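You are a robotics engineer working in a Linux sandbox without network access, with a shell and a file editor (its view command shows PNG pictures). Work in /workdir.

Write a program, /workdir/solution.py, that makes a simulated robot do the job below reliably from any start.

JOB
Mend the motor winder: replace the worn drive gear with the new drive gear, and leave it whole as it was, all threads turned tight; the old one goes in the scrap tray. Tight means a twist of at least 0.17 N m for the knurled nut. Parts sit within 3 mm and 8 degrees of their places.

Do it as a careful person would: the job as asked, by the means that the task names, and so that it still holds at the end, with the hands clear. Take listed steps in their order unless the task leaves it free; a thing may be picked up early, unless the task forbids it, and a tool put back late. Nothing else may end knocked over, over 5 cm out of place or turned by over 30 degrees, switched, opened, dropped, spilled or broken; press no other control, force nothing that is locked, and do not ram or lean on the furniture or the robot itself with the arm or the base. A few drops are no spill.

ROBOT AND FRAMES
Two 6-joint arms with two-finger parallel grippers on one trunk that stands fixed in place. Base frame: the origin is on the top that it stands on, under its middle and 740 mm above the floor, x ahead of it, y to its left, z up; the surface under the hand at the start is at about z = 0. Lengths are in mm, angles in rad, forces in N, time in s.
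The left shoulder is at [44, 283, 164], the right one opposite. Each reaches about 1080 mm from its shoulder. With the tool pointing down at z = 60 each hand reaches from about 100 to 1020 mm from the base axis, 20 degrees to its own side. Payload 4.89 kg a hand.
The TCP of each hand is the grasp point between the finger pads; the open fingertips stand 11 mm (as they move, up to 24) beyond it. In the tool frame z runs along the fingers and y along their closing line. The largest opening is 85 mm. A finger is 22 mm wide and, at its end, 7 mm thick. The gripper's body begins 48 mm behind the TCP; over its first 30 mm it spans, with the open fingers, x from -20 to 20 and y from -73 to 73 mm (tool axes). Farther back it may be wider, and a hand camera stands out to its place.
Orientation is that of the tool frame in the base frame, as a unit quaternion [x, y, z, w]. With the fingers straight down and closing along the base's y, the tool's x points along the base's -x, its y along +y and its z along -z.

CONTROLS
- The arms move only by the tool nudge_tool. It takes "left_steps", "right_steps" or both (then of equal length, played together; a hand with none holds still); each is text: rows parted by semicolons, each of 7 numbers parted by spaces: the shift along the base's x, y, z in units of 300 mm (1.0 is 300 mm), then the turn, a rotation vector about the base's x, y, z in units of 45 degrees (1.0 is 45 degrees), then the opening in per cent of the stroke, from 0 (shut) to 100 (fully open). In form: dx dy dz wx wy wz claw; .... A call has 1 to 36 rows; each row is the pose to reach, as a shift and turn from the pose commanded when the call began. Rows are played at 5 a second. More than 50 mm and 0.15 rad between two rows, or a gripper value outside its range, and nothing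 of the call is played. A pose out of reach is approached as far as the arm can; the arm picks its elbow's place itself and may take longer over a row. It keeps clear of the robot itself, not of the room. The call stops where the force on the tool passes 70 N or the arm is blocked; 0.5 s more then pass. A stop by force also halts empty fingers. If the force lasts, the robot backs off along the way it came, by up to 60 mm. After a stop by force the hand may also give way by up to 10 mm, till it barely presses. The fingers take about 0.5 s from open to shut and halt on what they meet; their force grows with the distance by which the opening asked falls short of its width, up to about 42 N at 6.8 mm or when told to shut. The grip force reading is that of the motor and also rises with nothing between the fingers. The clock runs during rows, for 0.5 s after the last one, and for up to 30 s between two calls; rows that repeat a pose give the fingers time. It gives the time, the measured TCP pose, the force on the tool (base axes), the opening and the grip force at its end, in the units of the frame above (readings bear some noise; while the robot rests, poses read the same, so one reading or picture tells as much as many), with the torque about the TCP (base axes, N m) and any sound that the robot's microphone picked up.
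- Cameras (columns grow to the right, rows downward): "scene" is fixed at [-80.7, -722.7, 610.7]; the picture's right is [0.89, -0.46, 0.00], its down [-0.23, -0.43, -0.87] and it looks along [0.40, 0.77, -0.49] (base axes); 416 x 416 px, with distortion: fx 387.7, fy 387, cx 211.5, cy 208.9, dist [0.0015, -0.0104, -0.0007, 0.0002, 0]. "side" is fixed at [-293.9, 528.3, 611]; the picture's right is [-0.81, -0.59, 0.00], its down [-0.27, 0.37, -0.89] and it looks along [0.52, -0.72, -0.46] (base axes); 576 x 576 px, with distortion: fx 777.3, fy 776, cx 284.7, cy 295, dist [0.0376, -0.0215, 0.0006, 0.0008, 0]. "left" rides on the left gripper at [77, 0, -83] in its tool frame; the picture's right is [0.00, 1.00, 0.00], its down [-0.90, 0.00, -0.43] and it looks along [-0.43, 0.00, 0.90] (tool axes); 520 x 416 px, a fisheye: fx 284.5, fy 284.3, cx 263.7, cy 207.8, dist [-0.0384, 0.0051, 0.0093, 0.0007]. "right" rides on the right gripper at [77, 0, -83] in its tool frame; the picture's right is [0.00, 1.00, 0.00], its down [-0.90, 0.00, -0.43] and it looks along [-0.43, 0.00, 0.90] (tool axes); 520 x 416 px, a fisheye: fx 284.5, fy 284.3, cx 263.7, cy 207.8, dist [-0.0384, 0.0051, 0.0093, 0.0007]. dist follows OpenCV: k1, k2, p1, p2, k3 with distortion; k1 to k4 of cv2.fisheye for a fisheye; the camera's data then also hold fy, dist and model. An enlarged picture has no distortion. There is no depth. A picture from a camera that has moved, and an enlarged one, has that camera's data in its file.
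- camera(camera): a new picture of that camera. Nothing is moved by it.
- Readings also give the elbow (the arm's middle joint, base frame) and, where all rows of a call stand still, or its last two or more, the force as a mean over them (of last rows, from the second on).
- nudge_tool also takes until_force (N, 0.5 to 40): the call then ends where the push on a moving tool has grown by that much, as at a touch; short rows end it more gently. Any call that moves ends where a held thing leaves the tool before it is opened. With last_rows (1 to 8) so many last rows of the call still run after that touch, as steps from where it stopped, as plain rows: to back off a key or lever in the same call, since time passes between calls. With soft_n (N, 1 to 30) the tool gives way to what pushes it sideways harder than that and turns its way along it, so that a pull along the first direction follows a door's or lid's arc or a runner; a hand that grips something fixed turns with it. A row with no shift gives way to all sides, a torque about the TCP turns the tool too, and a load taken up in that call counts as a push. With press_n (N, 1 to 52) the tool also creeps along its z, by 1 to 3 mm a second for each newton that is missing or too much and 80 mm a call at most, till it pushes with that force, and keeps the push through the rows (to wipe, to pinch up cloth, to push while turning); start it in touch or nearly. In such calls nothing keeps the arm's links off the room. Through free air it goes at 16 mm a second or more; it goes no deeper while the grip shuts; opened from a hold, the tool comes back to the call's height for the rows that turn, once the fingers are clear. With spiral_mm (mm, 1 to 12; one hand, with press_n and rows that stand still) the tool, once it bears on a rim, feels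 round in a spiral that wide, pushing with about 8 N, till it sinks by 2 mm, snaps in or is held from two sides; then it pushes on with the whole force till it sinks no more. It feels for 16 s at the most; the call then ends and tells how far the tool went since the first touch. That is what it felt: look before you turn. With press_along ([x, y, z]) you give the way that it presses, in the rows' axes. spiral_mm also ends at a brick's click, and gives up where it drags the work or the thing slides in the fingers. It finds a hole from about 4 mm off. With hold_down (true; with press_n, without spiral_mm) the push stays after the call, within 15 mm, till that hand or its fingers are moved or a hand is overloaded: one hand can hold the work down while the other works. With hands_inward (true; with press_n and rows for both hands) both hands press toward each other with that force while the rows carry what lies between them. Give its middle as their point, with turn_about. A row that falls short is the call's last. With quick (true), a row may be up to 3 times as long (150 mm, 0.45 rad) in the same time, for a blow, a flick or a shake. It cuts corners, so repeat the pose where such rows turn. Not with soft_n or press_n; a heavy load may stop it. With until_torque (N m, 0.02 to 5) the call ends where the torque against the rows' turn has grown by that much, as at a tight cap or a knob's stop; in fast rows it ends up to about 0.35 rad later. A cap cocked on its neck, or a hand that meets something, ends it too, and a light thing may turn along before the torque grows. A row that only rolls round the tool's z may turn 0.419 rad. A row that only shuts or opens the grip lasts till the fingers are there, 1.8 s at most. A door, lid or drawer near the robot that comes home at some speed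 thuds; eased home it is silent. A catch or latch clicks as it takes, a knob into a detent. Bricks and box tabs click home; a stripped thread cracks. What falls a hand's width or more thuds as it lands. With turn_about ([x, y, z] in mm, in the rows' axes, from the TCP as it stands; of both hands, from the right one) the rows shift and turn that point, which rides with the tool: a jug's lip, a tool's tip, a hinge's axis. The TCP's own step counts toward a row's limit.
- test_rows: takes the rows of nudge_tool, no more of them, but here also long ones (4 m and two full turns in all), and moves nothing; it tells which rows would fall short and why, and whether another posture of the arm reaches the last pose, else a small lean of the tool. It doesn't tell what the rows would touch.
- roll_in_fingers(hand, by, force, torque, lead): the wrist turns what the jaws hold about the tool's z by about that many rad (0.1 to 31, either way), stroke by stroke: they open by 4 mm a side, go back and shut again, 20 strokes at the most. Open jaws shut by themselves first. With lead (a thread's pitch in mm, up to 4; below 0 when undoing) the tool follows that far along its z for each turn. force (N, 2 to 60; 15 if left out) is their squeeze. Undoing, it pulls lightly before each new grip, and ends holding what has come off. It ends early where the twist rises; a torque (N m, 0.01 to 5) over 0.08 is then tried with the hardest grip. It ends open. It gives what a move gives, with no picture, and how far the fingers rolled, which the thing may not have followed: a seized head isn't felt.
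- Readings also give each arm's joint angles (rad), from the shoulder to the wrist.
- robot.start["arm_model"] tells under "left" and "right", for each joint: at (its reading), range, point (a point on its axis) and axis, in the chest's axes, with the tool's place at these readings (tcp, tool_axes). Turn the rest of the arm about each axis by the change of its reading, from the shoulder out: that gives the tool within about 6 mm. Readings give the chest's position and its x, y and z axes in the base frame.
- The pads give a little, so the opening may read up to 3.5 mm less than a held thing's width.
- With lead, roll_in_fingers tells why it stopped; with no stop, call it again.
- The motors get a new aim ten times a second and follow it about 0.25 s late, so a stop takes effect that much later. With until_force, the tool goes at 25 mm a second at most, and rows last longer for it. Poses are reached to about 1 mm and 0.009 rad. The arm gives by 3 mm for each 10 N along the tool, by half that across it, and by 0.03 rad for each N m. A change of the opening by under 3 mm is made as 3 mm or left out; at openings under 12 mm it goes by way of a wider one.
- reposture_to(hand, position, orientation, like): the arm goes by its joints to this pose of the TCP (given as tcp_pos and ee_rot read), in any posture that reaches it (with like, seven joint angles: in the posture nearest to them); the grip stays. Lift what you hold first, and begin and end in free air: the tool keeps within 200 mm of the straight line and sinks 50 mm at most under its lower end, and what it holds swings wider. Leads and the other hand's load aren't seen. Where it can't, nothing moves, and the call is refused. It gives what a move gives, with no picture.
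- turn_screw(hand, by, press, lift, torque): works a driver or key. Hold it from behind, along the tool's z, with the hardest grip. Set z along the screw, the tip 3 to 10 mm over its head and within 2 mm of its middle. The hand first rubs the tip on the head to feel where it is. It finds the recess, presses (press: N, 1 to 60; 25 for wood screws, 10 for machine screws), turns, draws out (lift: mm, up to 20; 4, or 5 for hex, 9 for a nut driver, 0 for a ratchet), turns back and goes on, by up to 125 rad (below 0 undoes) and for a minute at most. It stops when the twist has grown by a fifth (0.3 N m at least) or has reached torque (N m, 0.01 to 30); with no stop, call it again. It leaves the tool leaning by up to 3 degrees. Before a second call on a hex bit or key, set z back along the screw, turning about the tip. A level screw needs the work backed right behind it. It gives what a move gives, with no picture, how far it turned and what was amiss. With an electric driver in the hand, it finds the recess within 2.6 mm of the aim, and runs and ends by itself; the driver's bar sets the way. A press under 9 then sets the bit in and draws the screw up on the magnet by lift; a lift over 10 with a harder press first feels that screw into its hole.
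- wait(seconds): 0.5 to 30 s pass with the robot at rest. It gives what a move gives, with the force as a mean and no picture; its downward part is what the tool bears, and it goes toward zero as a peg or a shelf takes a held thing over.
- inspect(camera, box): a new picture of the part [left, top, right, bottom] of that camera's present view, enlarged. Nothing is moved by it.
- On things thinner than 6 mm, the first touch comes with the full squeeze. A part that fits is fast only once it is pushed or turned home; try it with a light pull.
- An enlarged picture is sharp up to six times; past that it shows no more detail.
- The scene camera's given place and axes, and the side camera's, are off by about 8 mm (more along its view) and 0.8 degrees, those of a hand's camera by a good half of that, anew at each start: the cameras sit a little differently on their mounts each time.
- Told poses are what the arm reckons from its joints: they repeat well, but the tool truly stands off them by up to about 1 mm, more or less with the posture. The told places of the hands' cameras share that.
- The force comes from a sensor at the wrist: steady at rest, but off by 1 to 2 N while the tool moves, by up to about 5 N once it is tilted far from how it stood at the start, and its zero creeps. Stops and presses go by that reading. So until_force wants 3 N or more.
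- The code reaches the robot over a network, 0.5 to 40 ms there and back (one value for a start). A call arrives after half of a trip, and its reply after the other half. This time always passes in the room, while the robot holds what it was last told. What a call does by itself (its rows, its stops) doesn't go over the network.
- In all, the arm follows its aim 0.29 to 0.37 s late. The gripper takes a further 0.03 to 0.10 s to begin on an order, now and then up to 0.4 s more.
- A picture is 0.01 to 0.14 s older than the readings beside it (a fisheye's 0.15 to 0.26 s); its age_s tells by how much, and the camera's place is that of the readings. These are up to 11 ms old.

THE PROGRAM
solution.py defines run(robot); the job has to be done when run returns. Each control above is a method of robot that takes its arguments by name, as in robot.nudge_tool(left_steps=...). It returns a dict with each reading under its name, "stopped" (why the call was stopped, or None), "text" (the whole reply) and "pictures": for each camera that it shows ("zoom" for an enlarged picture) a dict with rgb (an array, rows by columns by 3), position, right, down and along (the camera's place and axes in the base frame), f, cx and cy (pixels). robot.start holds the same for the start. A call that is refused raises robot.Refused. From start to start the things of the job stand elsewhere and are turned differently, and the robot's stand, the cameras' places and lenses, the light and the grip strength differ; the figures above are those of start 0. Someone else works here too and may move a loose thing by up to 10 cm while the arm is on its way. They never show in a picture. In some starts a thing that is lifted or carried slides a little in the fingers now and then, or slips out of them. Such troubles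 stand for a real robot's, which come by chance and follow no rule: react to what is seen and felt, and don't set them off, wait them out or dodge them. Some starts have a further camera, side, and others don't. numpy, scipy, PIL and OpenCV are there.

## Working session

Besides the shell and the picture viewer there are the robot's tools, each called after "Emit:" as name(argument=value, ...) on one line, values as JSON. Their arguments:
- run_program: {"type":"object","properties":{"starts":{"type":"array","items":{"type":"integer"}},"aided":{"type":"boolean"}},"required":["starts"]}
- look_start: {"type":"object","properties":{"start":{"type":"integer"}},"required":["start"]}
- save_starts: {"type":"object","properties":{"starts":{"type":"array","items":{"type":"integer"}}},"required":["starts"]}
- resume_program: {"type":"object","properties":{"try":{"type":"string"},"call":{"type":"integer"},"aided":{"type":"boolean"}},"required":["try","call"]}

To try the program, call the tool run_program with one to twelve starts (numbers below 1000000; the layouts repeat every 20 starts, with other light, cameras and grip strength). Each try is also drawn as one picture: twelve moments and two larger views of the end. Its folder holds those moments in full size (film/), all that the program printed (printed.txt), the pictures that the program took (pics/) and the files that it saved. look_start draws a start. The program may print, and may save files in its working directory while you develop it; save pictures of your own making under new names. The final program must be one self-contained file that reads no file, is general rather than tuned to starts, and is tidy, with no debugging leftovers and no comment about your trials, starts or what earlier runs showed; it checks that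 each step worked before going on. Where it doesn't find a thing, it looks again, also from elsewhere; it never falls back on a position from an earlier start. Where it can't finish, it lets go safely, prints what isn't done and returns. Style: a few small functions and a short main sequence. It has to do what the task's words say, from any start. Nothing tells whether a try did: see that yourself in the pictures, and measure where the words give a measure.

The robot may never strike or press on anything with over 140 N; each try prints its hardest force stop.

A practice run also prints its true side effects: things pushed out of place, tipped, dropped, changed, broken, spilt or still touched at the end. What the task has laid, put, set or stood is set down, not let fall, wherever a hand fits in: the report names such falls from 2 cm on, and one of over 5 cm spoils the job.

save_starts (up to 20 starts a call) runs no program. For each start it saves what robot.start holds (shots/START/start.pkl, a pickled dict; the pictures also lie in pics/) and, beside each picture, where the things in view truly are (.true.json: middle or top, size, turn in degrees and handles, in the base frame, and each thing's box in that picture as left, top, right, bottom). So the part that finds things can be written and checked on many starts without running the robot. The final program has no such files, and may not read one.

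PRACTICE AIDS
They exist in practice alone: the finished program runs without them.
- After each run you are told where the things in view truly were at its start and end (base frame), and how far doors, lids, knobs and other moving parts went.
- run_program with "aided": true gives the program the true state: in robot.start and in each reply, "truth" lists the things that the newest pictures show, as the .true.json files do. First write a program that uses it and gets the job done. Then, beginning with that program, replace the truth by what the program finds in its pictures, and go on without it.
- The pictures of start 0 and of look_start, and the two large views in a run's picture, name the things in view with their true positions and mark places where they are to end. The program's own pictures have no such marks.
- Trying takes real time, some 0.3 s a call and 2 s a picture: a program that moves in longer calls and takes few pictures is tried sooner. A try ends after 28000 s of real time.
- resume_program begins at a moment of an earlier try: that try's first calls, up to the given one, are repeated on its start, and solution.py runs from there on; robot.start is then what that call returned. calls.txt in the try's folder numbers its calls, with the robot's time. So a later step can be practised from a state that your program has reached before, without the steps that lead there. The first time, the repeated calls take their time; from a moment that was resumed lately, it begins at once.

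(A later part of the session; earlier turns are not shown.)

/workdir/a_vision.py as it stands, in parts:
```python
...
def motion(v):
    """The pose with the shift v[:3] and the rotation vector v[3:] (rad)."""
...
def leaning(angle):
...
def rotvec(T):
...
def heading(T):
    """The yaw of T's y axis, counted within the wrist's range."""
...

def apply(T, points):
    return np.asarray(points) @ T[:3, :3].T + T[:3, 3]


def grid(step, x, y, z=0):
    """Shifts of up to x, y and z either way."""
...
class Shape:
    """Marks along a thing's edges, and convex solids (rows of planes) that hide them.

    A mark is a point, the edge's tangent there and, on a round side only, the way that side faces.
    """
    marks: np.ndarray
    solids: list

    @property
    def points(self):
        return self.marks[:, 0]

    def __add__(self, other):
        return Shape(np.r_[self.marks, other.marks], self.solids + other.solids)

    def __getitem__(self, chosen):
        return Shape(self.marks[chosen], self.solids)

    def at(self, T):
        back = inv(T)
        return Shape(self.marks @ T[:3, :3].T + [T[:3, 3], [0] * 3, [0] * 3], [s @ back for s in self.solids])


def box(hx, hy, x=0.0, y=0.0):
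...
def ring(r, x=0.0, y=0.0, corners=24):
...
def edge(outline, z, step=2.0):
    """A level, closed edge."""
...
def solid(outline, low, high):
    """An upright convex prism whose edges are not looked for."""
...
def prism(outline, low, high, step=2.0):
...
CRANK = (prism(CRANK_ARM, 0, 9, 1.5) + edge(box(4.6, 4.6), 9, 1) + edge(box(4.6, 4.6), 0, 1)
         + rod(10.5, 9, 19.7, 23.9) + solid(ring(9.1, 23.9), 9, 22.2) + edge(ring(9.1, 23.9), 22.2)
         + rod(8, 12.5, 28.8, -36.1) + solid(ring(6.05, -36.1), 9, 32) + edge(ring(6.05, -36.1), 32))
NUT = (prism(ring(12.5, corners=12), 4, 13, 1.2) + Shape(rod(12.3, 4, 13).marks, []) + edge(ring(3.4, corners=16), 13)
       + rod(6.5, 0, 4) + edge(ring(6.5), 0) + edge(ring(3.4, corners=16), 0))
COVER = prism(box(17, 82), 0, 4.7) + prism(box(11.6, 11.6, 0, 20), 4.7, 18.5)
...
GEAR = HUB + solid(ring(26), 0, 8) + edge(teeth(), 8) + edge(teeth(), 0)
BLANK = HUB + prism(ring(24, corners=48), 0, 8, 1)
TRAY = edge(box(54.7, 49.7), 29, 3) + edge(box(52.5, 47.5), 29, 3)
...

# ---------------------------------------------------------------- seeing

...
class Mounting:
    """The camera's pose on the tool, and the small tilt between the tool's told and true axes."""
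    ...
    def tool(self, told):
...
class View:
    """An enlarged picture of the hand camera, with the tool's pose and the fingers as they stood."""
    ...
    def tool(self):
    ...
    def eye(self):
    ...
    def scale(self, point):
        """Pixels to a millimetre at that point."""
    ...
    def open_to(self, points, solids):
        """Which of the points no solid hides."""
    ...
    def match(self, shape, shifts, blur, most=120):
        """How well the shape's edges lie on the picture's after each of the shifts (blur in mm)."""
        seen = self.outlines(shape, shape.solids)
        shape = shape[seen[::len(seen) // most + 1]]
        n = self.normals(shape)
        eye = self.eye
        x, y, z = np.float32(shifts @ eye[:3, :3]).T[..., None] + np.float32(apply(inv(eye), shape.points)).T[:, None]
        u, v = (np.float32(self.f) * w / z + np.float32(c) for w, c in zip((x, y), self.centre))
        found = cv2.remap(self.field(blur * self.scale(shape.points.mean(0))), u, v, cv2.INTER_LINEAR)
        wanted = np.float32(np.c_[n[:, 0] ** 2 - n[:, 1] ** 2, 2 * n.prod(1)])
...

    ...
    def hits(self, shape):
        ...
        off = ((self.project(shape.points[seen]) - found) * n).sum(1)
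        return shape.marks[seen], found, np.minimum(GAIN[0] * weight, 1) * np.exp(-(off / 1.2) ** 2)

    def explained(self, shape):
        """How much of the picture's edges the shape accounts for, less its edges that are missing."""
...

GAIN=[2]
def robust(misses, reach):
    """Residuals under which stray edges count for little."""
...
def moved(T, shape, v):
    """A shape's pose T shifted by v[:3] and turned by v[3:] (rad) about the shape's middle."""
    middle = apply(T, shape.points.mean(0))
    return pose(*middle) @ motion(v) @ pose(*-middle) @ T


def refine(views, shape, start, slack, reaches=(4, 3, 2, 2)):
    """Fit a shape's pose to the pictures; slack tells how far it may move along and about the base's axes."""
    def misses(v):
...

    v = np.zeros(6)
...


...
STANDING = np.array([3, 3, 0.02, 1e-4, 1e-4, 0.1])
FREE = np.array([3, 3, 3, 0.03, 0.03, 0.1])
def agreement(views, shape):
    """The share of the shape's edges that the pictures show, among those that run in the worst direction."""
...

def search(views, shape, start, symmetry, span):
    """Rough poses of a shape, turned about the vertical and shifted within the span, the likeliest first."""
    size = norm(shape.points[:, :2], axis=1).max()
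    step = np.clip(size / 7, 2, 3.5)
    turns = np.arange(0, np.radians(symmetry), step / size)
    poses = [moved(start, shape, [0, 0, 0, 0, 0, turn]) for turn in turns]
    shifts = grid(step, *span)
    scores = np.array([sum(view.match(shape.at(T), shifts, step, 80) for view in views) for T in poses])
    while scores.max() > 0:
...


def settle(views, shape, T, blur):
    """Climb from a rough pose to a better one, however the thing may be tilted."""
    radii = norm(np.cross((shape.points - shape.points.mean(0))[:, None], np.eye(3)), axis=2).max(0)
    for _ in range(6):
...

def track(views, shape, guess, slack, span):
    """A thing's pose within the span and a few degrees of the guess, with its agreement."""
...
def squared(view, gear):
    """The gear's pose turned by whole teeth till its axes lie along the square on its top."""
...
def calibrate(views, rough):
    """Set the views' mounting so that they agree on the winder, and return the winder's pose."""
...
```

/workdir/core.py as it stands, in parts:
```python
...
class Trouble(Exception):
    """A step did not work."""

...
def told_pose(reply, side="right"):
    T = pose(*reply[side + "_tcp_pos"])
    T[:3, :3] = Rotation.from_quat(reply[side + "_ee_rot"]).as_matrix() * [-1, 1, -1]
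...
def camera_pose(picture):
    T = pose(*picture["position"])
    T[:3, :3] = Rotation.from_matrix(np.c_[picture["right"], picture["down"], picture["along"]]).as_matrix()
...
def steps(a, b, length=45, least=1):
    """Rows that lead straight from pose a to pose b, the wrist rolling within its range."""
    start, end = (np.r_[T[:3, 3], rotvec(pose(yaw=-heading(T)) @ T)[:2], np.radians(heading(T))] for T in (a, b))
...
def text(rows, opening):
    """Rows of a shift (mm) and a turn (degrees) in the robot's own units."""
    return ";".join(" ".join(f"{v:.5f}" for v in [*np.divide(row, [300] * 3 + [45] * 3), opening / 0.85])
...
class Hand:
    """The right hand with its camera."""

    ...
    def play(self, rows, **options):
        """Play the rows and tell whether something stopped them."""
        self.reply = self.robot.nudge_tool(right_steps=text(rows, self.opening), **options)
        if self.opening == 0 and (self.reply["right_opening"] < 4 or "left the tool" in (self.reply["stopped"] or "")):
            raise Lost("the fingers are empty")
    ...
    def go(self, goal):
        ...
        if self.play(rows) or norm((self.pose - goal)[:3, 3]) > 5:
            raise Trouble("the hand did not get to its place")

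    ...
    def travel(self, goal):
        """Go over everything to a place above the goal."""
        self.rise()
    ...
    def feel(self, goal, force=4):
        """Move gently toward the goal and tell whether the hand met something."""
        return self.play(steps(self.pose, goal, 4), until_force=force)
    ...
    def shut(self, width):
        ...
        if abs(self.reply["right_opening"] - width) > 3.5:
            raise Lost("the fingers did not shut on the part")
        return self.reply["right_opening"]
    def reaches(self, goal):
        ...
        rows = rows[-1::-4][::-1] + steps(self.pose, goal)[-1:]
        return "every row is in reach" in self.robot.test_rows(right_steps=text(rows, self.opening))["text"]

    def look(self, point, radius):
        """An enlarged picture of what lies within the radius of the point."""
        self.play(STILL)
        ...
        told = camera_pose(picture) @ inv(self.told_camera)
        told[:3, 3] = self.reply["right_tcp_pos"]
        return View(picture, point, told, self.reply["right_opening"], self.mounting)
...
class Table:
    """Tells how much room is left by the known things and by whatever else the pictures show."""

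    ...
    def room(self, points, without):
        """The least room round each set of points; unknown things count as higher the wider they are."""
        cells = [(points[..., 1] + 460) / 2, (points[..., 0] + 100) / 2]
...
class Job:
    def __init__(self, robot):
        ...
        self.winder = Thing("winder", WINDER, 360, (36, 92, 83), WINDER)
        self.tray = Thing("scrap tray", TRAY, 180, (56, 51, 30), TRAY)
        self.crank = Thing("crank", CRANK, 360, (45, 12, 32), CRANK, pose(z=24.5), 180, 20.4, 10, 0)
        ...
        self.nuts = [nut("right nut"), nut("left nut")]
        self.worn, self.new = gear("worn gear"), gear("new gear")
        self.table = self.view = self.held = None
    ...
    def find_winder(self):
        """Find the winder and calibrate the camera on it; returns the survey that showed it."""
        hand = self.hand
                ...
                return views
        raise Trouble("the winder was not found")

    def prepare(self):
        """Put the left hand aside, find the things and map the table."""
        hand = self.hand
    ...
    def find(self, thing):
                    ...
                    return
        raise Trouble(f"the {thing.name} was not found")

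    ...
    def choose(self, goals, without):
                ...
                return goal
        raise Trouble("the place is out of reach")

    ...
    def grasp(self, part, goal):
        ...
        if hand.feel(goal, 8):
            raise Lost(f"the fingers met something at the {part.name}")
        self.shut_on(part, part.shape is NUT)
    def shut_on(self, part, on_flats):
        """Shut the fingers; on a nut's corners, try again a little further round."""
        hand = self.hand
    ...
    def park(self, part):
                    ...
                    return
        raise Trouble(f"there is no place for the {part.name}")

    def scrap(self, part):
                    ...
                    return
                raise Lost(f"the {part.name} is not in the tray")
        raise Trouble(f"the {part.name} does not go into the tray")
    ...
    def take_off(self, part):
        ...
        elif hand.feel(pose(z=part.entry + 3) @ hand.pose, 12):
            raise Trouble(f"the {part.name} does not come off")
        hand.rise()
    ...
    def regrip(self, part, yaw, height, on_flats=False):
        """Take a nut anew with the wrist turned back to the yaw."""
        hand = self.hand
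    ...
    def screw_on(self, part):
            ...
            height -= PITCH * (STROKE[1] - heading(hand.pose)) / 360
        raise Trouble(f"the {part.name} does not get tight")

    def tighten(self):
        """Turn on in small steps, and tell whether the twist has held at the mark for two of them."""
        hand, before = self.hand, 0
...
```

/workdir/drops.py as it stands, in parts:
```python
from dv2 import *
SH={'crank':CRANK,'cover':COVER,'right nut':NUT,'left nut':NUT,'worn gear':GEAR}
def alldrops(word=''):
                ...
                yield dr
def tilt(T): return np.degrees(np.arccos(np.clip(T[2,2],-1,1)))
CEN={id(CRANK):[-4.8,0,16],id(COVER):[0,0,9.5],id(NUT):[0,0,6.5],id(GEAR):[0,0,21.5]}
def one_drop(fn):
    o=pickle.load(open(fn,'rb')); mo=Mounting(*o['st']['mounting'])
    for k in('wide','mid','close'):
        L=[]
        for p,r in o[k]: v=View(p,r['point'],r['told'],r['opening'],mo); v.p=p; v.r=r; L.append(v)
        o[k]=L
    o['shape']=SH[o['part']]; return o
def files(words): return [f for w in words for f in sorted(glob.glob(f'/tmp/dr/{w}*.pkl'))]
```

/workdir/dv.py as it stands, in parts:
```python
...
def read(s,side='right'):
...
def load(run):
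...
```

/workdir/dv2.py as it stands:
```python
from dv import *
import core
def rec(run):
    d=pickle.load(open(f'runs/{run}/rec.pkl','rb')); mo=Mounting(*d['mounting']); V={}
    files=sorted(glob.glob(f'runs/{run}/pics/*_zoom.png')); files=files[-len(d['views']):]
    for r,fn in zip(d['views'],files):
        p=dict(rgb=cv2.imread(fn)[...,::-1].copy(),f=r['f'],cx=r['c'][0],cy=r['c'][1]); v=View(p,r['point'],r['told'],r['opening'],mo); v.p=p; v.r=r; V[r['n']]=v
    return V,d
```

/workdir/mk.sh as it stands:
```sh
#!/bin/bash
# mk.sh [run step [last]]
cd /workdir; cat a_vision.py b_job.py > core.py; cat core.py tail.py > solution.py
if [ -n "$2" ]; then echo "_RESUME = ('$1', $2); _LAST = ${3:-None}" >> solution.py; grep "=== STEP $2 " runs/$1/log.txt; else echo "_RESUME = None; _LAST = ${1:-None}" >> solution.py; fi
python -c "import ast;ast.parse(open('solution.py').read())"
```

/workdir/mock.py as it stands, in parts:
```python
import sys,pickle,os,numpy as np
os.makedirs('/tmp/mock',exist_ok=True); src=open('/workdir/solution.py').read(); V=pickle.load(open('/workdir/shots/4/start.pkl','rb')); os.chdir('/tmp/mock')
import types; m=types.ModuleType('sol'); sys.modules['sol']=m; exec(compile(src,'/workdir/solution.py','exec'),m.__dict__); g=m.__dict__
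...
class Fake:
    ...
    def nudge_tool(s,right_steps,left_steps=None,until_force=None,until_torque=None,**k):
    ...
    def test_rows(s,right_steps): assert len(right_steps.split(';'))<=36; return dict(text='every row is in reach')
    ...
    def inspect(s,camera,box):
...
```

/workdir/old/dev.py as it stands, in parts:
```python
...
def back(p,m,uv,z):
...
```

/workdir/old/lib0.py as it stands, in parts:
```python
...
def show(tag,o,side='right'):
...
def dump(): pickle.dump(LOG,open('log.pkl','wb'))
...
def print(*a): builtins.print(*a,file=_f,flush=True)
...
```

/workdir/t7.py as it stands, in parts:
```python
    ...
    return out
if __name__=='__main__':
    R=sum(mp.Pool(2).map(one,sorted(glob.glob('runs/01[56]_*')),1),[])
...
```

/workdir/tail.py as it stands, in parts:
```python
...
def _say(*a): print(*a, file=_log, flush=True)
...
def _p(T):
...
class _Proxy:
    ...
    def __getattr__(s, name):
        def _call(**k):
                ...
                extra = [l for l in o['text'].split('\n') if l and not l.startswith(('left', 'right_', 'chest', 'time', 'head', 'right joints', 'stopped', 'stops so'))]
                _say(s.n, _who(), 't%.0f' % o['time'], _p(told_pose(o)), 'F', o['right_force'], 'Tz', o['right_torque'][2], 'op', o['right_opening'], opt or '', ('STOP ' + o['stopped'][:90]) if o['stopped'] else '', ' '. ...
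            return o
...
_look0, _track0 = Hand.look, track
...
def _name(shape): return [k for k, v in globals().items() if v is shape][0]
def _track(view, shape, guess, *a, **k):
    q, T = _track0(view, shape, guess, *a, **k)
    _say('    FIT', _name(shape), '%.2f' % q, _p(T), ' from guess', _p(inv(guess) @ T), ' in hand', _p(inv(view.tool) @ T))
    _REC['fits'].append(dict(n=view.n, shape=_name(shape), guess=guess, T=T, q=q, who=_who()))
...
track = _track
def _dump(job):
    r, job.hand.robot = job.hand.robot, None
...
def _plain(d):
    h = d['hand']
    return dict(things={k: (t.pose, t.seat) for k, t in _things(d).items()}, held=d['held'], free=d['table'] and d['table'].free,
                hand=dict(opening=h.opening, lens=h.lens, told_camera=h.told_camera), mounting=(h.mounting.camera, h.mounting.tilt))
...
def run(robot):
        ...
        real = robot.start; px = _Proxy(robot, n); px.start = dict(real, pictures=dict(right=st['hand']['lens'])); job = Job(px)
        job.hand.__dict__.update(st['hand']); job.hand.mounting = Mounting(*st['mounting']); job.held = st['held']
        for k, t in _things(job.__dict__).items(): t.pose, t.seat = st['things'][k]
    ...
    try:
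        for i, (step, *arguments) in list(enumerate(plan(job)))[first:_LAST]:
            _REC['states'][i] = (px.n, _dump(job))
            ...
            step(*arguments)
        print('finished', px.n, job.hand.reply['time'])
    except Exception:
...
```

```bash
cd /workdir && python - <<'E'
s=open('a_vision.py').read()
def rep(a,b):
    global s
    assert s.count(a)==1,(s.count(a),a)
    s=s.replace(a,b)
rep("GAIN=[2]\n",""); rep("GAIN[0] * weight","6 * weight")
rep('''def apply(T, points):''','''def tilt(T):
    return np.degrees(np.arccos(min(T[2, 2], 1)))


def raised(T, z):
    """The pose T brought to the height z."""
    return pose(z=z - T[2, 3]) @ T


def apply(T, points):''')
rep('''    def at(self, T):
''','''    @property
    def middle(self):
        return (self.points.min(0) + self.points.max(0)) / 2

    @property
    def size(self):
        return norm(self.points[:, :2], axis=1).max()

    def at(self, T):
''')
a=s.index('TRAY = '); b=s.index('# ---------------------------------------------------------------- seeing')
s=s[:a]+'''TRAY = edge(box(54.7, 49.7), 29, 3) + edge(box(52.5, 47.5), 29, 3) + solid(box(50, 45), 0, 4)
BODY = (prism(box(36, 92), 0, 4) + prism(box(29, 84), 41, 45) + solid(box(22, 74), 0, 41)
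        + solid(ring(25, 0, 10, 8), 46, 55) + solid(box(3, 25, 0, 0), 45, 65))
for side in (-1, 1):
    TRAY += solid(box(3, 49, 51.5 * side), 0, 29) + solid(box(54, 3, 0, 46.5 * side), 0, 29)
    BODY += solid(box(6, 6, 0, 72 * side), 45, 66) + solid(box(2.5, 2.5, 0, 72 * side), 66, 82)
    BODY += edge(ring(3.2, 28, 84 * side, 12), 4.7) + edge(ring(3.2, -28, 84 * side, 12), 4.7)
GEAR_SEAT, COVER_SEAT, CRANK_SEAT = pose(0, -22, 55), pose(0, 0, 66), pose(0, -22, 88)
NUT_SEATS = pose(0, -72, 71), pose(0, 72, 71)
WINDER = (BODY + GEAR[:0].at(GEAR_SEAT) + COVER.at(COVER_SEAT) + CRANK.at(CRANK_SEAT)
          + NUT.at(NUT_SEATS[0]) + NUT.at(NUT_SEATS[1]))


'''+s[b:]
rep("    middle = apply(T, shape.points.mean(0))\n","    middle = apply(T, shape.middle)\n")
rep('''    size = norm(shape.points[:, :2], axis=1).max()
    step = np.clip(size / 7, 2, 3.5)
    turns = np.arange(0, np.radians(symmetry), step / size)
''','''    step = np.clip(shape.size / 7, 2, 3.5)
    turns = np.arange(0, np.radians(symmetry), step / shape.size)
''')
rep("    shifts = grid(step, *span)\n","    shifts = grid(step, *np.divide(span, [1, 1, 2])) * [1, 1, 2]\n")
rep("(shape.points - shape.points.mean(0))","(shape.points - shape.middle)")
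rep('''    size = norm(shape.points[:, :2], axis=1).max()
    turns = [guess @ pose(yaw=a) for a in np.arange(-5, 6) * 35 / size]
''','''    turns = [guess @ pose(yaw=a) for a in np.arange(-5, 6) * 35 / shape.size]
''')
rep("self.scale(shape.points.mean(0))","self.scale(shape.middle)")
open('a_vision.py','w').write(s)
E
cat > b_job.py <<'E'


# ---------------------------------------------------------------- the hand

class Trouble(Exception):
    """A step did not work."""


def told_pose(reply, side="right"):
    T = pose(*reply[side + "_tcp_pos"])
    T[:3, :3] = Rotation.from_quat(reply[side + "_ee_rot"]).as_matrix() * [-1, 1, -1]
    return T


def camera_pose(picture):
    T = pose(*picture["position"])
    T[:3, :3] = Rotation.from_matrix(np.c_[picture["right"], picture["down"], picture["along"]]).as_matrix()
    return T


def steps(a, b, length=45, least=1):
    """Rows that lead straight from pose a to pose b, the wrist rolling within its range."""
    start, end = (np.r_[T[:3, 3], rotvec(pose(yaw=-heading(T)) @ T)[:2], np.radians(heading(T))] for T in (a, b))
    count = max(least, int(max(norm((end - start)[:3]) / length, norm((end - start)[3:]) / 0.13)) + 1)
    rows = []
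    for v in np.linspace(start, end, count + 1)[1:]:
        attitude = pose(yaw=np.degrees(v[5])) @ motion([0, 0, 0, *v[3:5], 0])
        rows.append([*(v - start)[:3], *np.degrees(rotvec(attitude @ inv(a)))])
    return rows


def text(rows, opening):
    """Rows of a shift (mm) and a turn (degrees) in the robot's own units."""
    return ";".join(" ".join(f"{v:.5f}" for v in [*np.divide(row, [300] * 3 + [45] * 3), min(opening, 85) / 0.85])
                    for row in rows)


def tips(width):
    """How far the fingertips stand beyond the TCP at that opening."""
    return np.sqrt(57 ** 2 - (width / 2 - 5.5) ** 2) - 33.5


def hull(width):
    """Points all over the hand, its camera and the wrist, as the fingers close on that width."""
    side = np.r_[grid(5.5, 11, 5.5, 22) + [0, 8, 22], grid(14, 14, 14, 14) + [0, 19, 38]] + [0, width / 2, -tips(width)]
    slices = ((0, 20, 73, 45), (0, 38, 45, 90), (-77, 24, 24, 60), (0, 50, 50, 170), (0, 60, 60, 260))
    body = [grid(0.5, 1, 1) * [hx, hy, 0] + [x, 0, z] for x, hx, hy, z in slices]
    return np.concatenate([side, side * [1, -1, 1], *body])


STILL = [[0] * 6]
CARRY_HEIGHT = 150


class Hand:
    """The right hand with its camera."""

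    def __init__(self, robot):
        self.robot, self.reply, self.opening, self.laden = robot, robot.start, 85, False
        self.lens = robot.start["pictures"]["right"]
        self.told_camera = inv(told_pose(robot.start)) @ camera_pose(self.lens)
        self.mounting = Mounting(self.told_camera, np.eye(4))

    @property
    def pose(self):
        return self.mounting.tool(told_pose(self.reply))

    @property
    def twist(self):
        return self.reply["right_torque"][2]

    def play(self, rows, **options):
        """Play the rows and tell whether something stopped them."""
        self.reply = self.robot.nudge_tool(right_steps=text(rows, self.opening), **options)
        if self.laden and (self.reply["right_opening"] < 4 or "left the tool" in (self.reply["stopped"] or "")):
            self.laden = False
            raise Trouble("the part slipped out of the fingers")
        return bool(self.reply["stopped"])

    def go(self, goal):
        rows = steps(self.pose, goal)
        if len(rows) > 36:
            self.play(rows[:len(rows) // 2])
            rows = steps(self.pose, goal)
        if self.play(rows) or norm((self.pose - goal)[:3, 3]) > 5:
            raise Trouble("the hand did not get to its place")

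    def rise(self):
        if self.pose[2, 3] < CARRY_HEIGHT - 5:
            self.go(raised(self.pose, CARRY_HEIGHT))

    def travel(self, goal):
        """Go over everything to a place above the goal."""
        self.rise()
        self.go(raised(goal, max(goal[2, 3], CARRY_HEIGHT)))

    def feel(self, goal, force=4):
        """Move gently toward the goal and tell whether the hand met something."""
        return self.play(steps(self.pose, goal, 4.5)[:36], until_force=force)

    def roll(self, angle, sink=0, **options):
        angles = np.linspace(0, angle, int(abs(angle) / 23.5) + 2)[not sink:]
        return self.play([[0, 0, -sink, 0, 0, a] for a in angles], **options)

    def open(self, opening):
        self.opening, self.laden = opening, False
        self.play(STILL)

    def shut(self, width):
        self.open(0)
        self.laden = self.reply["right_opening"] >= 4
        if abs(self.reply["right_opening"] - width) > 3.5:
            raise Trouble("the fingers did not shut on the part")
        return self.reply["right_opening"]

    def let_go(self):
        """Lower whatever is held till it bears, open the fingers and draw back."""
        if self.laden:
            self.feel(raised(self.pose, 10))
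        if self.opening == 0:
            self.open(self.reply["right_opening"] + 14)
        if self.pose[2, 3] < CARRY_HEIGHT - 25:
            self.go(self.pose @ pose(z=25))
        self.rise()

    def reaches(self, goal):
        rows = steps(self.pose, raised(goal, CARRY_HEIGHT), 100)
        rows = rows[-1::-4][::-1] + steps(self.pose, goal)[-1:]
        return "every row is in reach" in self.robot.test_rows(right_steps=text(rows, self.opening))["text"]

    def look(self, point, radius):
        """An enlarged picture of what lies within the radius of the point."""
        self.play(STILL)
        ray = apply(inv(self.pose @ self.mounting.camera), point)
        angle = np.arctan2(norm(ray[:2]), ray[2])
        middle = self.lens["f"] * angle * ray[:2] / norm(ray[:2]) + [self.lens["cx"], self.lens["cy"]]
        half = np.clip(self.lens["f"] * np.arctan(radius / norm(ray)), 44, 200)
        middle = np.clip(middle, half, np.array(self.lens["rgb"].shape[1::-1]) - half)
        region = [int(v) for v in (*(middle - half), *(middle + half))]
        picture = self.robot.inspect(camera="right", box=region)["pictures"]["zoom"]
        told = camera_pose(picture) @ inv(self.told_camera)
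        told[:3, 3] = self.reply["right_tcp_pos"]
        return View(picture, point, told, self.reply["right_opening"], self.mounting)


# ---------------------------------------------------------------- the things on the table

@dataclass
class Grip:
    """A point to grip a part at; the fingers close along the frame's y axis, or turned by steps about its z."""
    frame: np.ndarray
    step: float
    width: float

    def hold(self, yaw=0, lean=0, aside=0, past=4):
        """The hand's pose in the part's frame, with the fingertips so far past the point."""
        return self.frame @ pose(yaw=yaw) @ leaning(lean) @ pose(aside, 0, tips(self.width) - past)


@dataclass(eq=False)
class Thing:
    name: str
    shape: Shape
    symmetry: float             # the turn after which it looks the same
    sure: float                 # the agreement from which it counts as seen
    grips: tuple = ()           # the first is for fitting it, the others for setting it upright
    rolls: tuple = (0,)         # the ways it can lie, as leans about the last grip's closing line
    entry: float = 0            # how far it slides on to its seat
    yaw: float = 90             # the hand's heading at the seat
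    pose: np.ndarray = None
    seat: np.ndarray = None

    @property
    def outline(self):
        return BLANK if self.shape is GEAR else self.shape

    @property
    def middle(self):
        return apply(self.pose, self.shape.middle)

    @property
    def seated(self):
        off = inv(self.seat) @ self.pose
        return tilt(off) < 8 and norm(off[:2, 3]) < 4 and -3 < off[2, 3] < self.entry

    def foot(self, T):
        return apply(T, self.shape.points)[:, 2].min()

    def distance(self, points):
        """How far the points are from the thing, at least."""
        local = apply(inv(self.pose), points)
        near, distance = norm(local, axis=-1) < self.shape.size + 80, np.full(local.shape[:-1], 99.0)
        distance[near] = np.min([(local[near] @ s[:, :3].T + s[:, 3]).max(1) for s in self.shape.solids], axis=0)
        return distance

    def guesses(self, views, place, span, count):
        """Rough poses near the place, so many for each way the thing can lie."""
        for roll in self.rolls:
            T = leaning(roll) @ inv(self.grips[-1].frame) if roll else np.eye(4)
            T = pose(*(place - apply(T, self.shape.middle))[:2], span[2] - self.foot(T)) @ T
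            yield from itertools.islice(search(views, self.outline, T, 360 if roll % 180 else self.symmetry, span), count)

    def sightings(self, views):
        """Poses at which a survey may show the thing, the likeliest first."""
        found = [track([view], self.shape, T, STANDING, 5)
                 for view in views for T in self.guesses([view], view.aim, (180, 120, 0), 3)]
        return [T for _, T in sorted(found, key=lambda fit: -fit[0])]

    def fits(self, views, place):
        """Poses that close views show the thing at, flat on the table or any way up to the winder's top."""
        for T in self.guesses(views, place, (32, 32, 0), 4):
            yield 1.15, *track(views, self.shape, T, STANDING, 3)
        for T in self.guesses(views, place, (32, 32, 40), 2):
            for shape, blur in ((self.outline, coarseness(self.outline)), (self.shape, 1.6), (self.shape, 0.9)):
                T = settle(views, shape, T, blur)
            yield 1, *track(views, self.shape, T, FREE, 1)

    def holds(self):
        """Poses of the hand that take the part as it lies, each with its lean against the part and its width."""
        for lean in [0] if self.seated else range(-180, 180, 10):
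            for grip in abs(lean) > 40 and self.grips[1:] or self.grips[:1]:
                points = hull(grip.width)
                for yaw in np.arange(0, 360, grip.step):
                    for past, aside in itertools.product((4, 2), (0, 4, -4, 8, -8)) if lean else [(4, 0)]:
                        goal = self.pose @ grip.hold(yaw, lean, aside, past)
                        if not handy(goal):
                            break
                        if apply(goal, points)[:, 2].min() > 0.5 < self.distance(apply(goal, points)).min():
                            yield goal, lean, grip.width
                            break


def handy(T):
    """Whether the wrist can take that attitude close to the table."""
    return -95 < heading(T) < 190 and -0.65 < T[2, 0] < 0.55 and abs(T[2, 1]) < 0.45 and T[2, 2] > 0


LEANS = (-30, 55)
ROBOT_PARTS = [(0, 0, 190), (44, 283, 260), (44, -283, 240)]


class Table:
    """Tells how much room is left by the known things and by whatever else the pictures show."""

    def __init__(self, views, things):
        self.things = things
        sheet = (grid(2, 210, 340) + [230, 0, 0]).reshape(341, 211, 3)
        contrast = np.ma.median(np.ma.masked_invalid([view.contrast(sheet) for view in views]), axis=0).filled(1)
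        patches = ndimage.label(ndimage.binary_opening(contrast < 0.08, iterations=2))[0]
        free = patches == np.bincount(patches[patches > 0]).argmax()
        known = [planes - [0, 0, 0, 8] for thing in things for planes in thing.shape.at(thing.pose).solids]
        free |= ~views[0].open_to(sheet.reshape(-1, 3), known).reshape(free.shape)
        free = np.pad(free, 60)
        self.free = 2 * (ndimage.distance_transform_edt(free) - ndimage.distance_transform_edt(~free))

    def room(self, points, without):
        """The least room round each set of points; unknown things count as higher the wider they are."""
        cells = [(points[..., 1] + 460) / 2, (points[..., 0] + 100) / 2]
        room = ndimage.map_coordinates(self.free, cells, order=1, cval=-130) + np.maximum(points[..., 2] - 40, 0) / 2
        for thing in self.things:
            if thing not in without:
                room = np.minimum(room, thing.distance(points))
        return room.min(-1)

    def spots(self, part, held, hand, width):
        """Poses of the hand that lay its part down as upright as may be, the roomiest and nearest first."""
        lean = np.clip(np.degrees(np.arctan2(-held[0, 2], held[2, 2])), *LEANS)
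        points = apply(leaning(lean), np.r_[apply(held, part.shape.points), hull(width)])
        shifts, ranked = grid(12, 150, 260) + [260, 0, -points[:, 2].min()], []
        points = points[np.unique(points // 14, axis=0, return_index=True)[1]]
        way = norm(shifts[:, :2] - hand[:2, 3], axis=1)
        for x, y, distance in ROBOT_PARTS:
            way += 3 * np.maximum(distance - norm(shifts[:, :2] - [x, y], axis=1), 0)
        for yaw in range(0, 181 if lean < 40 else 91, 30):
            room = self.room(apply(pose(yaw=yaw), points) + shifts[:, None], [part])
            cost = way + abs(yaw - np.clip(heading(hand), 0, 120)) / 2 + 8 * np.maximum(35 - room, 0)
            ranked += [(cost[i], pose(*shifts[i], yaw) @ leaning(lean)) for i in np.flatnonzero(room > 6)]
        offered = []
        for _, spot in sorted(ranked, key=lambda entry: entry[0]):
            if all(norm((spot - other)[:3, 3]) > 35 for other in offered):
                offered.append(spot)
                yield spot


# ---------------------------------------------------------------- the job

OVERLOOKS = [pose(265, 10, 400) @ leaning(12), pose(250, -70, 370) @ leaning(8), pose(330, 60, 380) @ leaning(18)]
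TILES = [[220, -170, 0], [220, 20, 0], [220, 200, 0]]
STROKE = (-105, 195)
PITCH = 1.0
THREAD = 5.5
TIGHT = 0.27


def gear(name):
    return Thing(name, GEAR, 90, 0.36, (Grip(pose(z=22.5), 45, 14),), (0, 118), 20)


def nut(name):
    return Thing(name, NUT, 30, 0.33, (Grip(pose(z=8, yaw=15), 30, 24.25),), (0, 90, 180), 12, -90)


class Job:
    def __init__(self, robot):
        self.hand = Hand(robot)
        self.winder = Thing("winder", WINDER, 360, 0.45)
        self.tray = Thing("scrap tray", TRAY, 180, 0.36)
        grips = Grip(pose(-10, 0, 5.4), 180, 19.4), Grip(pose(-36.1, 0, 21, 90), 180, 16), Grip(pose(-4.6, 0, 8, 90), 180, 78.6)
        self.crank = Thing("crank", CRANK, 360, 0.45, grips, (0, 90, 180, 270), 10, 0)
        grips = Grip(pose(0, 20, 12, 90), 180, 24.1), Grip(pose(0, 20, 12), 180, 24.1)
        self.cover = Thing("cover", COVER, 360, 0.5, grips, (0, 110, 180, 250), 22)
        self.nuts = [nut("right nut"), nut("left nut")]
        self.worn, self.new = gear("worn gear"), gear("new gear")
        self.table = self.view = self.held = self.width = None
        self.tried = []

    # ---- looking

    def survey(self, overlook, tiles=TILES):
        self.hand.travel(overlook)
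        return [self.hand.look(tile, 210) for tile in tiles]

    def find_winder(self):
        """Find the winder and calibrate the camera on it; returns the survey that showed it."""
        hand, winder = self.hand, self.winder
        for overlook in OVERLOOKS:
            hand.mounting.camera = hand.told_camera
            views, close = self.survey(overlook), []
            rough = winder.sightings(views)[0]
            for yaw, y, z in ((180, 45, 190), (180, -45, 160), (90, 0, 170), (0, -45, 190), (0, 45, 160)):
                hand.travel(pose(*apply(rough, [0, y, z]), yaw))
                close.append(hand.look(apply(rough, [0, 0, 60]), 115))
            winder.pose = calibrate(close, rough)
            if agreement(close, WINDER.at(winder.pose)) > winder.sure:
                return views
        raise Trouble("the winder was not found")

    def prepare(self):
        """Put the left hand aside, find the things and map the table."""
        hand = self.hand
        aside = steps(told_pose(hand.reply, "left"), pose(480, 290, 480), least=12)
        hand.play(steps(hand.pose, OVERLOOKS[0], least=12), left_steps=text(aside, 85))
        views = self.find_winder()
        self.winder.shape = BODY
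        parts = [self.worn, self.cover, self.crank, *self.nuts]
        for part, seat in zip(parts, (GEAR_SEAT, COVER_SEAT, CRANK_SEAT, *NUT_SEATS)):
            part.pose, part.seat = self.winder.pose @ seat, self.winder.pose @ seat
        self.new.seat = self.worn.seat
        for thing in (self.tray, self.new):
            thing.pose = next(T for T in thing.sightings(views) if tilt(T) < 5)
        self.table = Table(views, [self.winder, self.tray, self.new, *parts])

    def look(self, thing, point, margin):
        """A view of the thing's place that knows what other things hide."""
        self.view = self.hand.look(point, thing.shape.size + margin)
        for other in self.table.things:
            if other is not thing:
                self.view.in_front += other.shape[:0].at(other.pose)
        return self.view

    def sees(self, thing, margin=22, span=5):
        """Measure a resting thing's pose anew, and tell whether it is there."""
        share, found = track([self.look(thing, thing.middle, margin)], thing.shape, thing.pose, STANDING, span)
        if share > thing.sure:
            thing.pose = found
        return share > thing.sure

    def expect(self, thing, margin=22, span=5):
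        if not self.sees(thing, margin, span):
            raise Trouble(f"the {thing.name} is not where it should be")

    def sits_well(self, part):
        """Measure how the part sits in the fingers, and tell whether it is straight enough to be fitted."""
        part.pose = self.hand.pose @ self.held
        view = self.hand.look(part.middle, part.shape.size + 8)
        share, found = track([view], part.shape, view.tool @ self.held, FREE, 6)
        if share > part.sure:
            part.pose, self.held = found, inv(view.tool) @ found
        return share > part.sure and tilt(self.held) < 7

    def places(self, thing):
        """Where to seek a thing: where it was last, where surveys may show it, and on the winder."""
        yield thing.middle
        for overlook in OVERLOOKS:
            for T in thing.sightings(self.survey(overlook, [*TILES, thing.middle * [1, 1, 0]]))[:5]:
                yield apply(T, thing.shape.middle)
            yield from apply(self.winder.pose, grid(55, 0, 55))

    def find(self, thing):
        """Search for a thing that is not where it was, however it may lie."""
        twins = [other.pose for other in self.table.things if other.shape is thing.shape and other is not thing]
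        seen = []
        for place in self.places(thing):
            if any(norm((place - other)[:2]) < 22 for other in seen):
                continue
            seen.append(place)
            views = []
            for yaw in (0, 90, 180):
                self.hand.travel(pose(*np.clip(place[:2], [130, -150], [330, 110]), 230, yaw))
                views.append(self.look(thing, [*place[:2], 30], 45))
            fits = [(odds * sum(view.explained(thing.shape.at(T)) for view in views), T)
                    for odds, share, T in thing.fits(views, place)
                    if share > thing.sure and thing.foot(T) > -2.5 and all(norm((T - twin)[:3, 3]) > 12 for twin in twins)]
            if fits:
                thing.pose = max(fits, key=lambda fit: fit[0])[1]
                return
        raise Trouble(f"the {thing.name} was not found")

    # ---- taking up and laying down

    def choose(self, options, without, yaw=80):
        """The handiest of the options (a pose of the hand, its width and a cost) that has room and is in reach."""
        def cost(option):
            goal, width, own = option
            room = self.table.room(apply(goal, hull(width)), without)
            failed = sum(norm((T - goal)[:3, 3]) < 15 and norm(rotvec(inv(T) @ goal)) < 0.3 for T in self.tried)
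            return own + abs(heading(goal) - yaw) + 15 * max(12 - room, 0) + 1000 * (room < 1) + 300 * failed

        for goal, width, _ in sorted(options, key=cost)[:80]:
            if self.hand.reaches(goal):
                return goal, width
        raise Trouble("the place is out of reach")

    def go_over(self, part):
        """Choose a hold and go above it. A part that lies is taken so that it can be set down most nearly upright."""
        options = [(goal, width, 100 * bool(lean) + 1.5 * tilt(goal) + abs(lean) + 3 * abs(lean - np.clip(lean, *LEANS)))
                   for goal, lean, width in part.holds()]
        goal, self.width = self.choose(options, [part], part.yaw if part.seated else 80)
        self.hand.opening = self.width + 14
        self.hand.travel(goal @ pose(z=50))
        return inv(part.pose) @ goal

    def shut_on(self, part, on_flats):
        """Shut the fingers; on a nut's corners, try again a little further round."""
        hand = self.hand
        further = part.pose @ pose(yaw=15 * np.sign(45 - heading(hand.pose))) @ inv(part.pose)
        for _ in range(2 * on_flats):
            if hand.shut(self.width) < self.width:
                break
            hand.open(self.width + 10)
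            hand.go(further @ hand.pose)
        else:
            hand.shut(self.width)
        self.held = inv(hand.pose) @ part.pose

    def take(self, part):
        """Come down on the part, looking at it on the way, grip it and lift it."""
        hand = self.hand
        hand.travel(pose(*self.winder.pose[:3, 3], np.clip(heading(hand.pose), -90, 180)))
        self.go_over(part)
        self.expect(part, 40, 12)
        if part.shape is GEAR and tilt(part.pose) < 5 and not part.seated:
            part.pose = squared(self.view, part.pose)
        hold = self.go_over(part)
        self.tried.append(part.pose @ hold)
        hand.feel(part.pose @ hold @ pose(z=50), 8)
        hand.feel(part.pose @ hold @ pose(z=22), 8)
        self.expect(part)
        if hand.feel(part.pose @ hold @ pose(z=14), 8) or hand.feel(part.pose @ hold, 8):
            raise Trouble(f"the fingers met something at the {part.name}")
        self.shut_on(part, part.shape is NUT and tilt(hold) < 5)
        if part.seated and abs((part.pose - part.seat)[2, 3]) < 1.5:
            part.seat[:] = pose(*part.pose[:2, 3], part.seat[2, 3], heading(part.pose))
        if part.seated and part.shape is NUT:
            self.unscrew(part)
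        elif hand.feel(pose(z=part.entry + 3) @ hand.pose, 12):
            raise Trouble(f"the {part.name} does not come free")
        self.tried = []
        hand.rise()

    def set_down(self, part, goal, tolerance=6):
        """Lower the hand to the goal; let go and see how the part rests if it bears within the tolerance of there."""
        hand = self.hand
        hand.travel(goal)
        if not hand.feel(pose(z=-8) @ goal) or (hand.pose - goal)[2, 3] > tolerance:
            hand.rise()
            return False
        T = goal @ self.held
        part.pose = pose(*T[:2, 3], round(part.foot(T)), heading(T))
        hand.open(self.width + 12)
        hand.let_go()
        if not self.sees(part, 30, 12):
            self.find(part)
        return True

    def park(self, part):
        """Lay the held part on the table; one that hangs askew bears too early, and is let go at last all the same."""
        spots = filter(self.hand.reaches, itertools.islice(self.table.spots(part, self.held, self.hand.pose, self.width), 25))
        for spot, tolerance in zip(spots, (6, 20, 45, 90)):
            if self.set_down(part, spot, tolerance):
                return True
        raise Trouble(f"there is no place for the {part.name}")

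    def in_tray(self, part):
        return norm((self.tray.middle - part.middle)[:2]) < 36 and part.foot(part.pose) < 8

    def scrap(self, part):
        hand, tray = self.hand, self.tray
        for _ in range(3):
            goals = [pose(*tray.pose[:2, 3], 46, yaw) @ leaning(lean)
                     for yaw in range(-90, 181, 45) for lean in (0, -12, 12, -24, 24)]
            hand.travel(self.choose([(T, self.width, 5 * tilt(T)) for T in goals], [part, tray])[0])
            if not self.sits_well(part):
                return False
            if not self.sees(tray, 40, 30):
                self.find(tray)
            elif self.set_down(part, pose(*(tray.pose - part.pose)[:2, 3], 4 - part.foot(part.pose)) @ hand.pose):
                if self.sees(tray, 40, 30) and self.in_tray(part):
                    return True
                raise Trouble(f"the {part.name} is not in the tray")
        return False

    # ---- at the winder

    def put_on(self, part, depth=0):
        """Thread the held part on to its seat, or to within the depth of it; tells whether that worked."""
        hand = self.hand
        seats = [pose(z=depth) @ part.seat @ pose(yaw=a) for a in np.arange(0, 360, part.symmetry)]
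        seat = min(seats, key=lambda seat: abs(heading(seat @ inv(self.held)) - part.yaw))

        def height():
            return (hand.pose @ self.held - seat)[2, 3]

        for attempt in range(4):
            hand.travel(seat @ inv(self.held))
            if not self.sits_well(part):
                return False
            if not hand.feel(pose(z=part.entry - depth + 4) @ seat @ inv(self.held), 6):
                hand.feel(pose(z=-4) @ seat @ inv(self.held), 6)
            if height() > 2 and self.sits_well(part) and attempt and height() > 2:
                hand.play(STILL * 2, press_n=8, spiral_mm=2, press_along=[0, 0, -1])
            if abs(height()) < 2.5:
                part.pose = seat
                hand.open(self.width + 10)
                return True
            hand.feel(pose(z=part.entry) @ hand.pose, 15)
        return False

    def regrip(self, part, yaw, height, on_flats=False):
        """Take a nut anew with the wrist turned back to the yaw."""
        hand = self.hand
        if hand.laden:
            hand.open(self.width + 10)
        hand.roll(yaw - heading(hand.pose))
        part.pose = pose(*part.seat[:2, 3], part.seat[2, 3] + height, yaw - 15)
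        hand.go(part.pose @ part.grips[0].hold())
        self.shut_on(part, on_flats)

    def unscrew(self, part):
        hand, height = self.hand, (part.pose - part.seat)[2, 3]
        for _ in range(12):
            turn = STROKE[1] - heading(hand.pose)
            hand.roll(turn)
            height += PITCH * turn / 360
            if height > THREAD + 0.7 and not hand.feel(pose(z=part.entry) @ hand.pose, 6):
                return
            self.regrip(part, STROKE[0], min(height, THREAD + 0.5), height > THREAD - 0.2)
        raise Trouble(f"the {part.name} does not come off")

    def screw_on(self, part):
        hand, height = self.hand, THREAD
        if not self.put_on(part, height):
            return False
        for _ in range(14):
            self.regrip(part, STROKE[1], max(height, 0))
            if hand.roll(STROKE[0] - heading(hand.pose), 0.8 * (height > 1), until_torque=0.12):
                if height > 2:
                    raise Trouble(f"the {part.name} jams on its thread")
                if self.tighten():
                    part.pose = part.seat.copy()
                    hand.open(self.width + 10)
                    return True
            height -= PITCH * (STROKE[1] - heading(hand.pose)) / 360
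        raise Trouble(f"the {part.name} does not get tight")

    def tighten(self):
        """Turn on in small steps, and tell whether the twist has held at the mark for two of them."""
        hand, before = self.hand, 0
        for _ in range(20):
            if heading(hand.pose) < STROKE[0]:
                break
            hand.roll(-4)
            if min(before, hand.twist) > TIGHT:
                return True
            before = hand.twist
        return False

    def fit(self, part):
        """Put the held part back on the winder and look that it sits there."""
        if not (self.screw_on if part.shape is NUT else self.put_on)(part):
            return False
        self.hand.let_go()
        self.expect(part)
        return True

    # ---- whole steps

    def bring(self, part, deliver):
        """Take the part from wherever it is and deliver it. If it is held awry, lay it down; if it is lost, seek it."""
        for _ in range(8):
            try:
                self.take(part)
                if tilt(self.held) < 7 and deliver(part):
                    return
                self.park(part)
                if deliver == self.park:
                    return
            except Trouble as trouble:
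                print(f"Trying again: {trouble}.")
                self.hand.let_go()
                self.find(part)
        raise Trouble(f"the {part.name} could not be brought to its place")

    def check_tray(self):
        """Look that the worn gear is still in the tray."""
        for thing in (self.tray, self.worn):
            self.hand.travel(pose(*np.clip(thing.pose[:2, 3], [130, -150], [330, 110]), 230, 90))
            if not self.sees(thing, 40, 12):
                self.find(thing)
        if not self.in_tray(self.worn):
            self.bring(self.worn, self.scrap)

    def withdraw(self):
        self.hand.let_go()
        self.hand.travel(OVERLOOKS[0])


def plan(job):
    """The steps of the job in their order, each with its words."""
    off = [(f"take off the {part.name}", job.bring, part, job.park) for part in (job.crank, *job.nuts, job.cover)]
    on = [(f"fit the {part.name}", job.bring, part, job.fit) for part in (job.new, job.cover, *job.nuts, job.crank)]
    return [("find the things", job.prepare), *off, ("scrap the worn gear", job.bring, job.worn, job.scrap), *on,
            ("check the scrap tray", job.check_tray)]


def run(robot):
    job = Job(robot)
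    todo = plan(job)
    try:
        while todo:
            _, step, *arguments = todo[0]
            step(*arguments)
            todo.pop(0)
        print("The winder is mended and the worn gear is in the scrap tray.")
    except (Trouble, robot.Refused) as trouble:
        print(f"Stopped: {trouble}. Not done: {', '.join(words for words, *_ in todo)}.")
    try:
        job.withdraw()
    except (Trouble, robot.Refused) as trouble:
        print(f"The hand could not be drawn back: {trouble}.")
E
python - <<'E'
s=open('/workdir/a_vision.py').read()
s=s.replace('''def search(views''','''def coarseness(shape):
    """The step and blur of a first search for the shape."""
    return np.clip(shape.size / 7, 2, 3.5)


def search(views''').replace("    step = np.clip(shape.size / 7, 2, 3.5)\n","    step = coarseness(shape)\n")
open('/workdir/a_vision.py','w').write(s)
s=open('/workdir/tail.py').read()
s=s.replace('''def _track(view, shape, guess, *a, **k):
    q, T = _track0(view, shape, guess, *a, **k)
''','''def _track(views, shape, guess, *a, **k):
    q, T = _track0(views, shape, guess, *a, **k); view = views[0]
    if _sys._getframe(1).f_code.co_name not in ('sees', 'sits_well'): return q, T
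''').replace("for i, (step, *arguments) in","for i, (words, step, *arguments) in").replace("held=d['held'],","held=d['held'], width=d['width'],").replace("job.held = st['held']","job.held = st['held']; job.width = st['width']; job.winder.shape = BODY")
s=s.replace("def _dump(job):",'''_find0 = Job.find
def _find(job, thing):
    _say('    FIND', thing.name, 'last', _p(thing.pose)); _find0(job, thing); _say('    FOUND', thing.name, thing.middle.round(1), 'tilt %.0f' % tilt(thing.pose), 'cpu %.0f' % _time.process_time())
Job.find = _find
_choose0 = Job.choose
def _choose(job, options, without, *a):
    g, w = _choose0(job, options, without, *a)
    _say('    CHOSE of', len(options), _p(g), 'w', w, 'room %.1f' % job.table.room(apply(g, hull(w)), without), 'lean %.0f' % tilt(inv(without[0].pose) @ g)); return g, w
Job.choose = _choose
def _dump(job):''').replace("        print('finished'","        job.withdraw(); print('finished'")
open('/workdir/tail.py','w').write(s)
E
./mk.sh; cat > t9.py <<'E'
from drops import *
import multiprocessing as mp
class R: start=pickle.load(open('shots/4/start.pkl','rb'))
def setup(dr):
    job=Job(R); job.winder.shape=BODY
    th={t.name:t for t in [job.winder,job.tray,job.new,job.worn,job.cover,job.crank,*job.nuts]}
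    for k,t in th.items(): t.pose,t.seat=dr['st']['things'][k]
    job.table=Table.__new__(Table); job.table.free=dr['st']['free']; job.table.things=list(th.values())
    return job,th[dr['part']]
def recognise(thing,views,place,twins=[]):
    return sorted([(odds*sum(v.explained(thing.shape.at(T)) for v in views),share,T) for odds,share,T in thing.fits(views,place) if thing.foot(T)>-2.5 and all(norm((T - twin)[:3, 3]) > 12 for twin in twins)],key=lambda e:-e[0])
def one(a):
    dr=one_drop(a); job,part=setup(dr); sh=part.shape; G=dr['G']; t=time.process_time()
    part.pose=pose(*dr['c'])
    S=[apply(T,sh.middle) for T in part.sightings(dr['wide'][:4])]; seen=[]
    for p in S:
        if all(norm((p-o)[:2])>=22 for o in seen): seen.append(p)
    rank=[i for i,p in enumerate(S) if norm((p-dr['c'])[:2])<30][:1],[i for i,p in enumerate(seen) if norm((p-dr['c'])[:2])<30][:1]; t1=time.process_time()
    if G is None: print(dr['name'],rank); return
    vs=dr['close']
    for v in vs: v.in_front+=BODY[:0].at(job.winder.pose)
    out=recognise(part,vs,dr['c']+[12,-15,0]); good=[e for e in out if e[1]>part.sure]
    _,q,T=(good or out)[0]; c=sh.middle
    ok=good and norm(apply(T,c)-dr['c'])<3 and abs(tilt(T)-dr['truth']['tilt'])<6 and (T[:3,2]@G[:3,2]>.8 or sh is COVER)
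    pickle.dump(T,open(a.replace('/dr/','/fit_'),'wb'))
    wrong=[e for e in out if norm(apply(e[2],c)-dr['c'])>8 or e[2][:3,2]@T[:3,2]<.8]
    print('ok ' if ok else 'BAD',dr['name'],'rank',*rank,'tilt',dr['truth']['tilt'],'got %.0f'%tilt(T),(apply(T,c)-dr['c']).round(),'%.0f %.2f'%(_,q),'wrong %.0f %.2f'%(wrong[0][0],max(e[1] for e in wrong)) if wrong else '','t%.0f+%.0f'%(t1-t,time.process_time()-t1),flush=True)
if __name__=='__main__':
    mp.Pool(2).map(one,files(sys.argv[1:]),1)
E
OMP_NUM_THREADS=1 timeout 1500 python t9.py nut gear cover crank > /tmp/o.txt 2>&1; cat /tmp/o.txt
```

```text
Still running in the background as job /tmp/bash_jobs.1000/e2282d86e2a4 (pid 5743).
```

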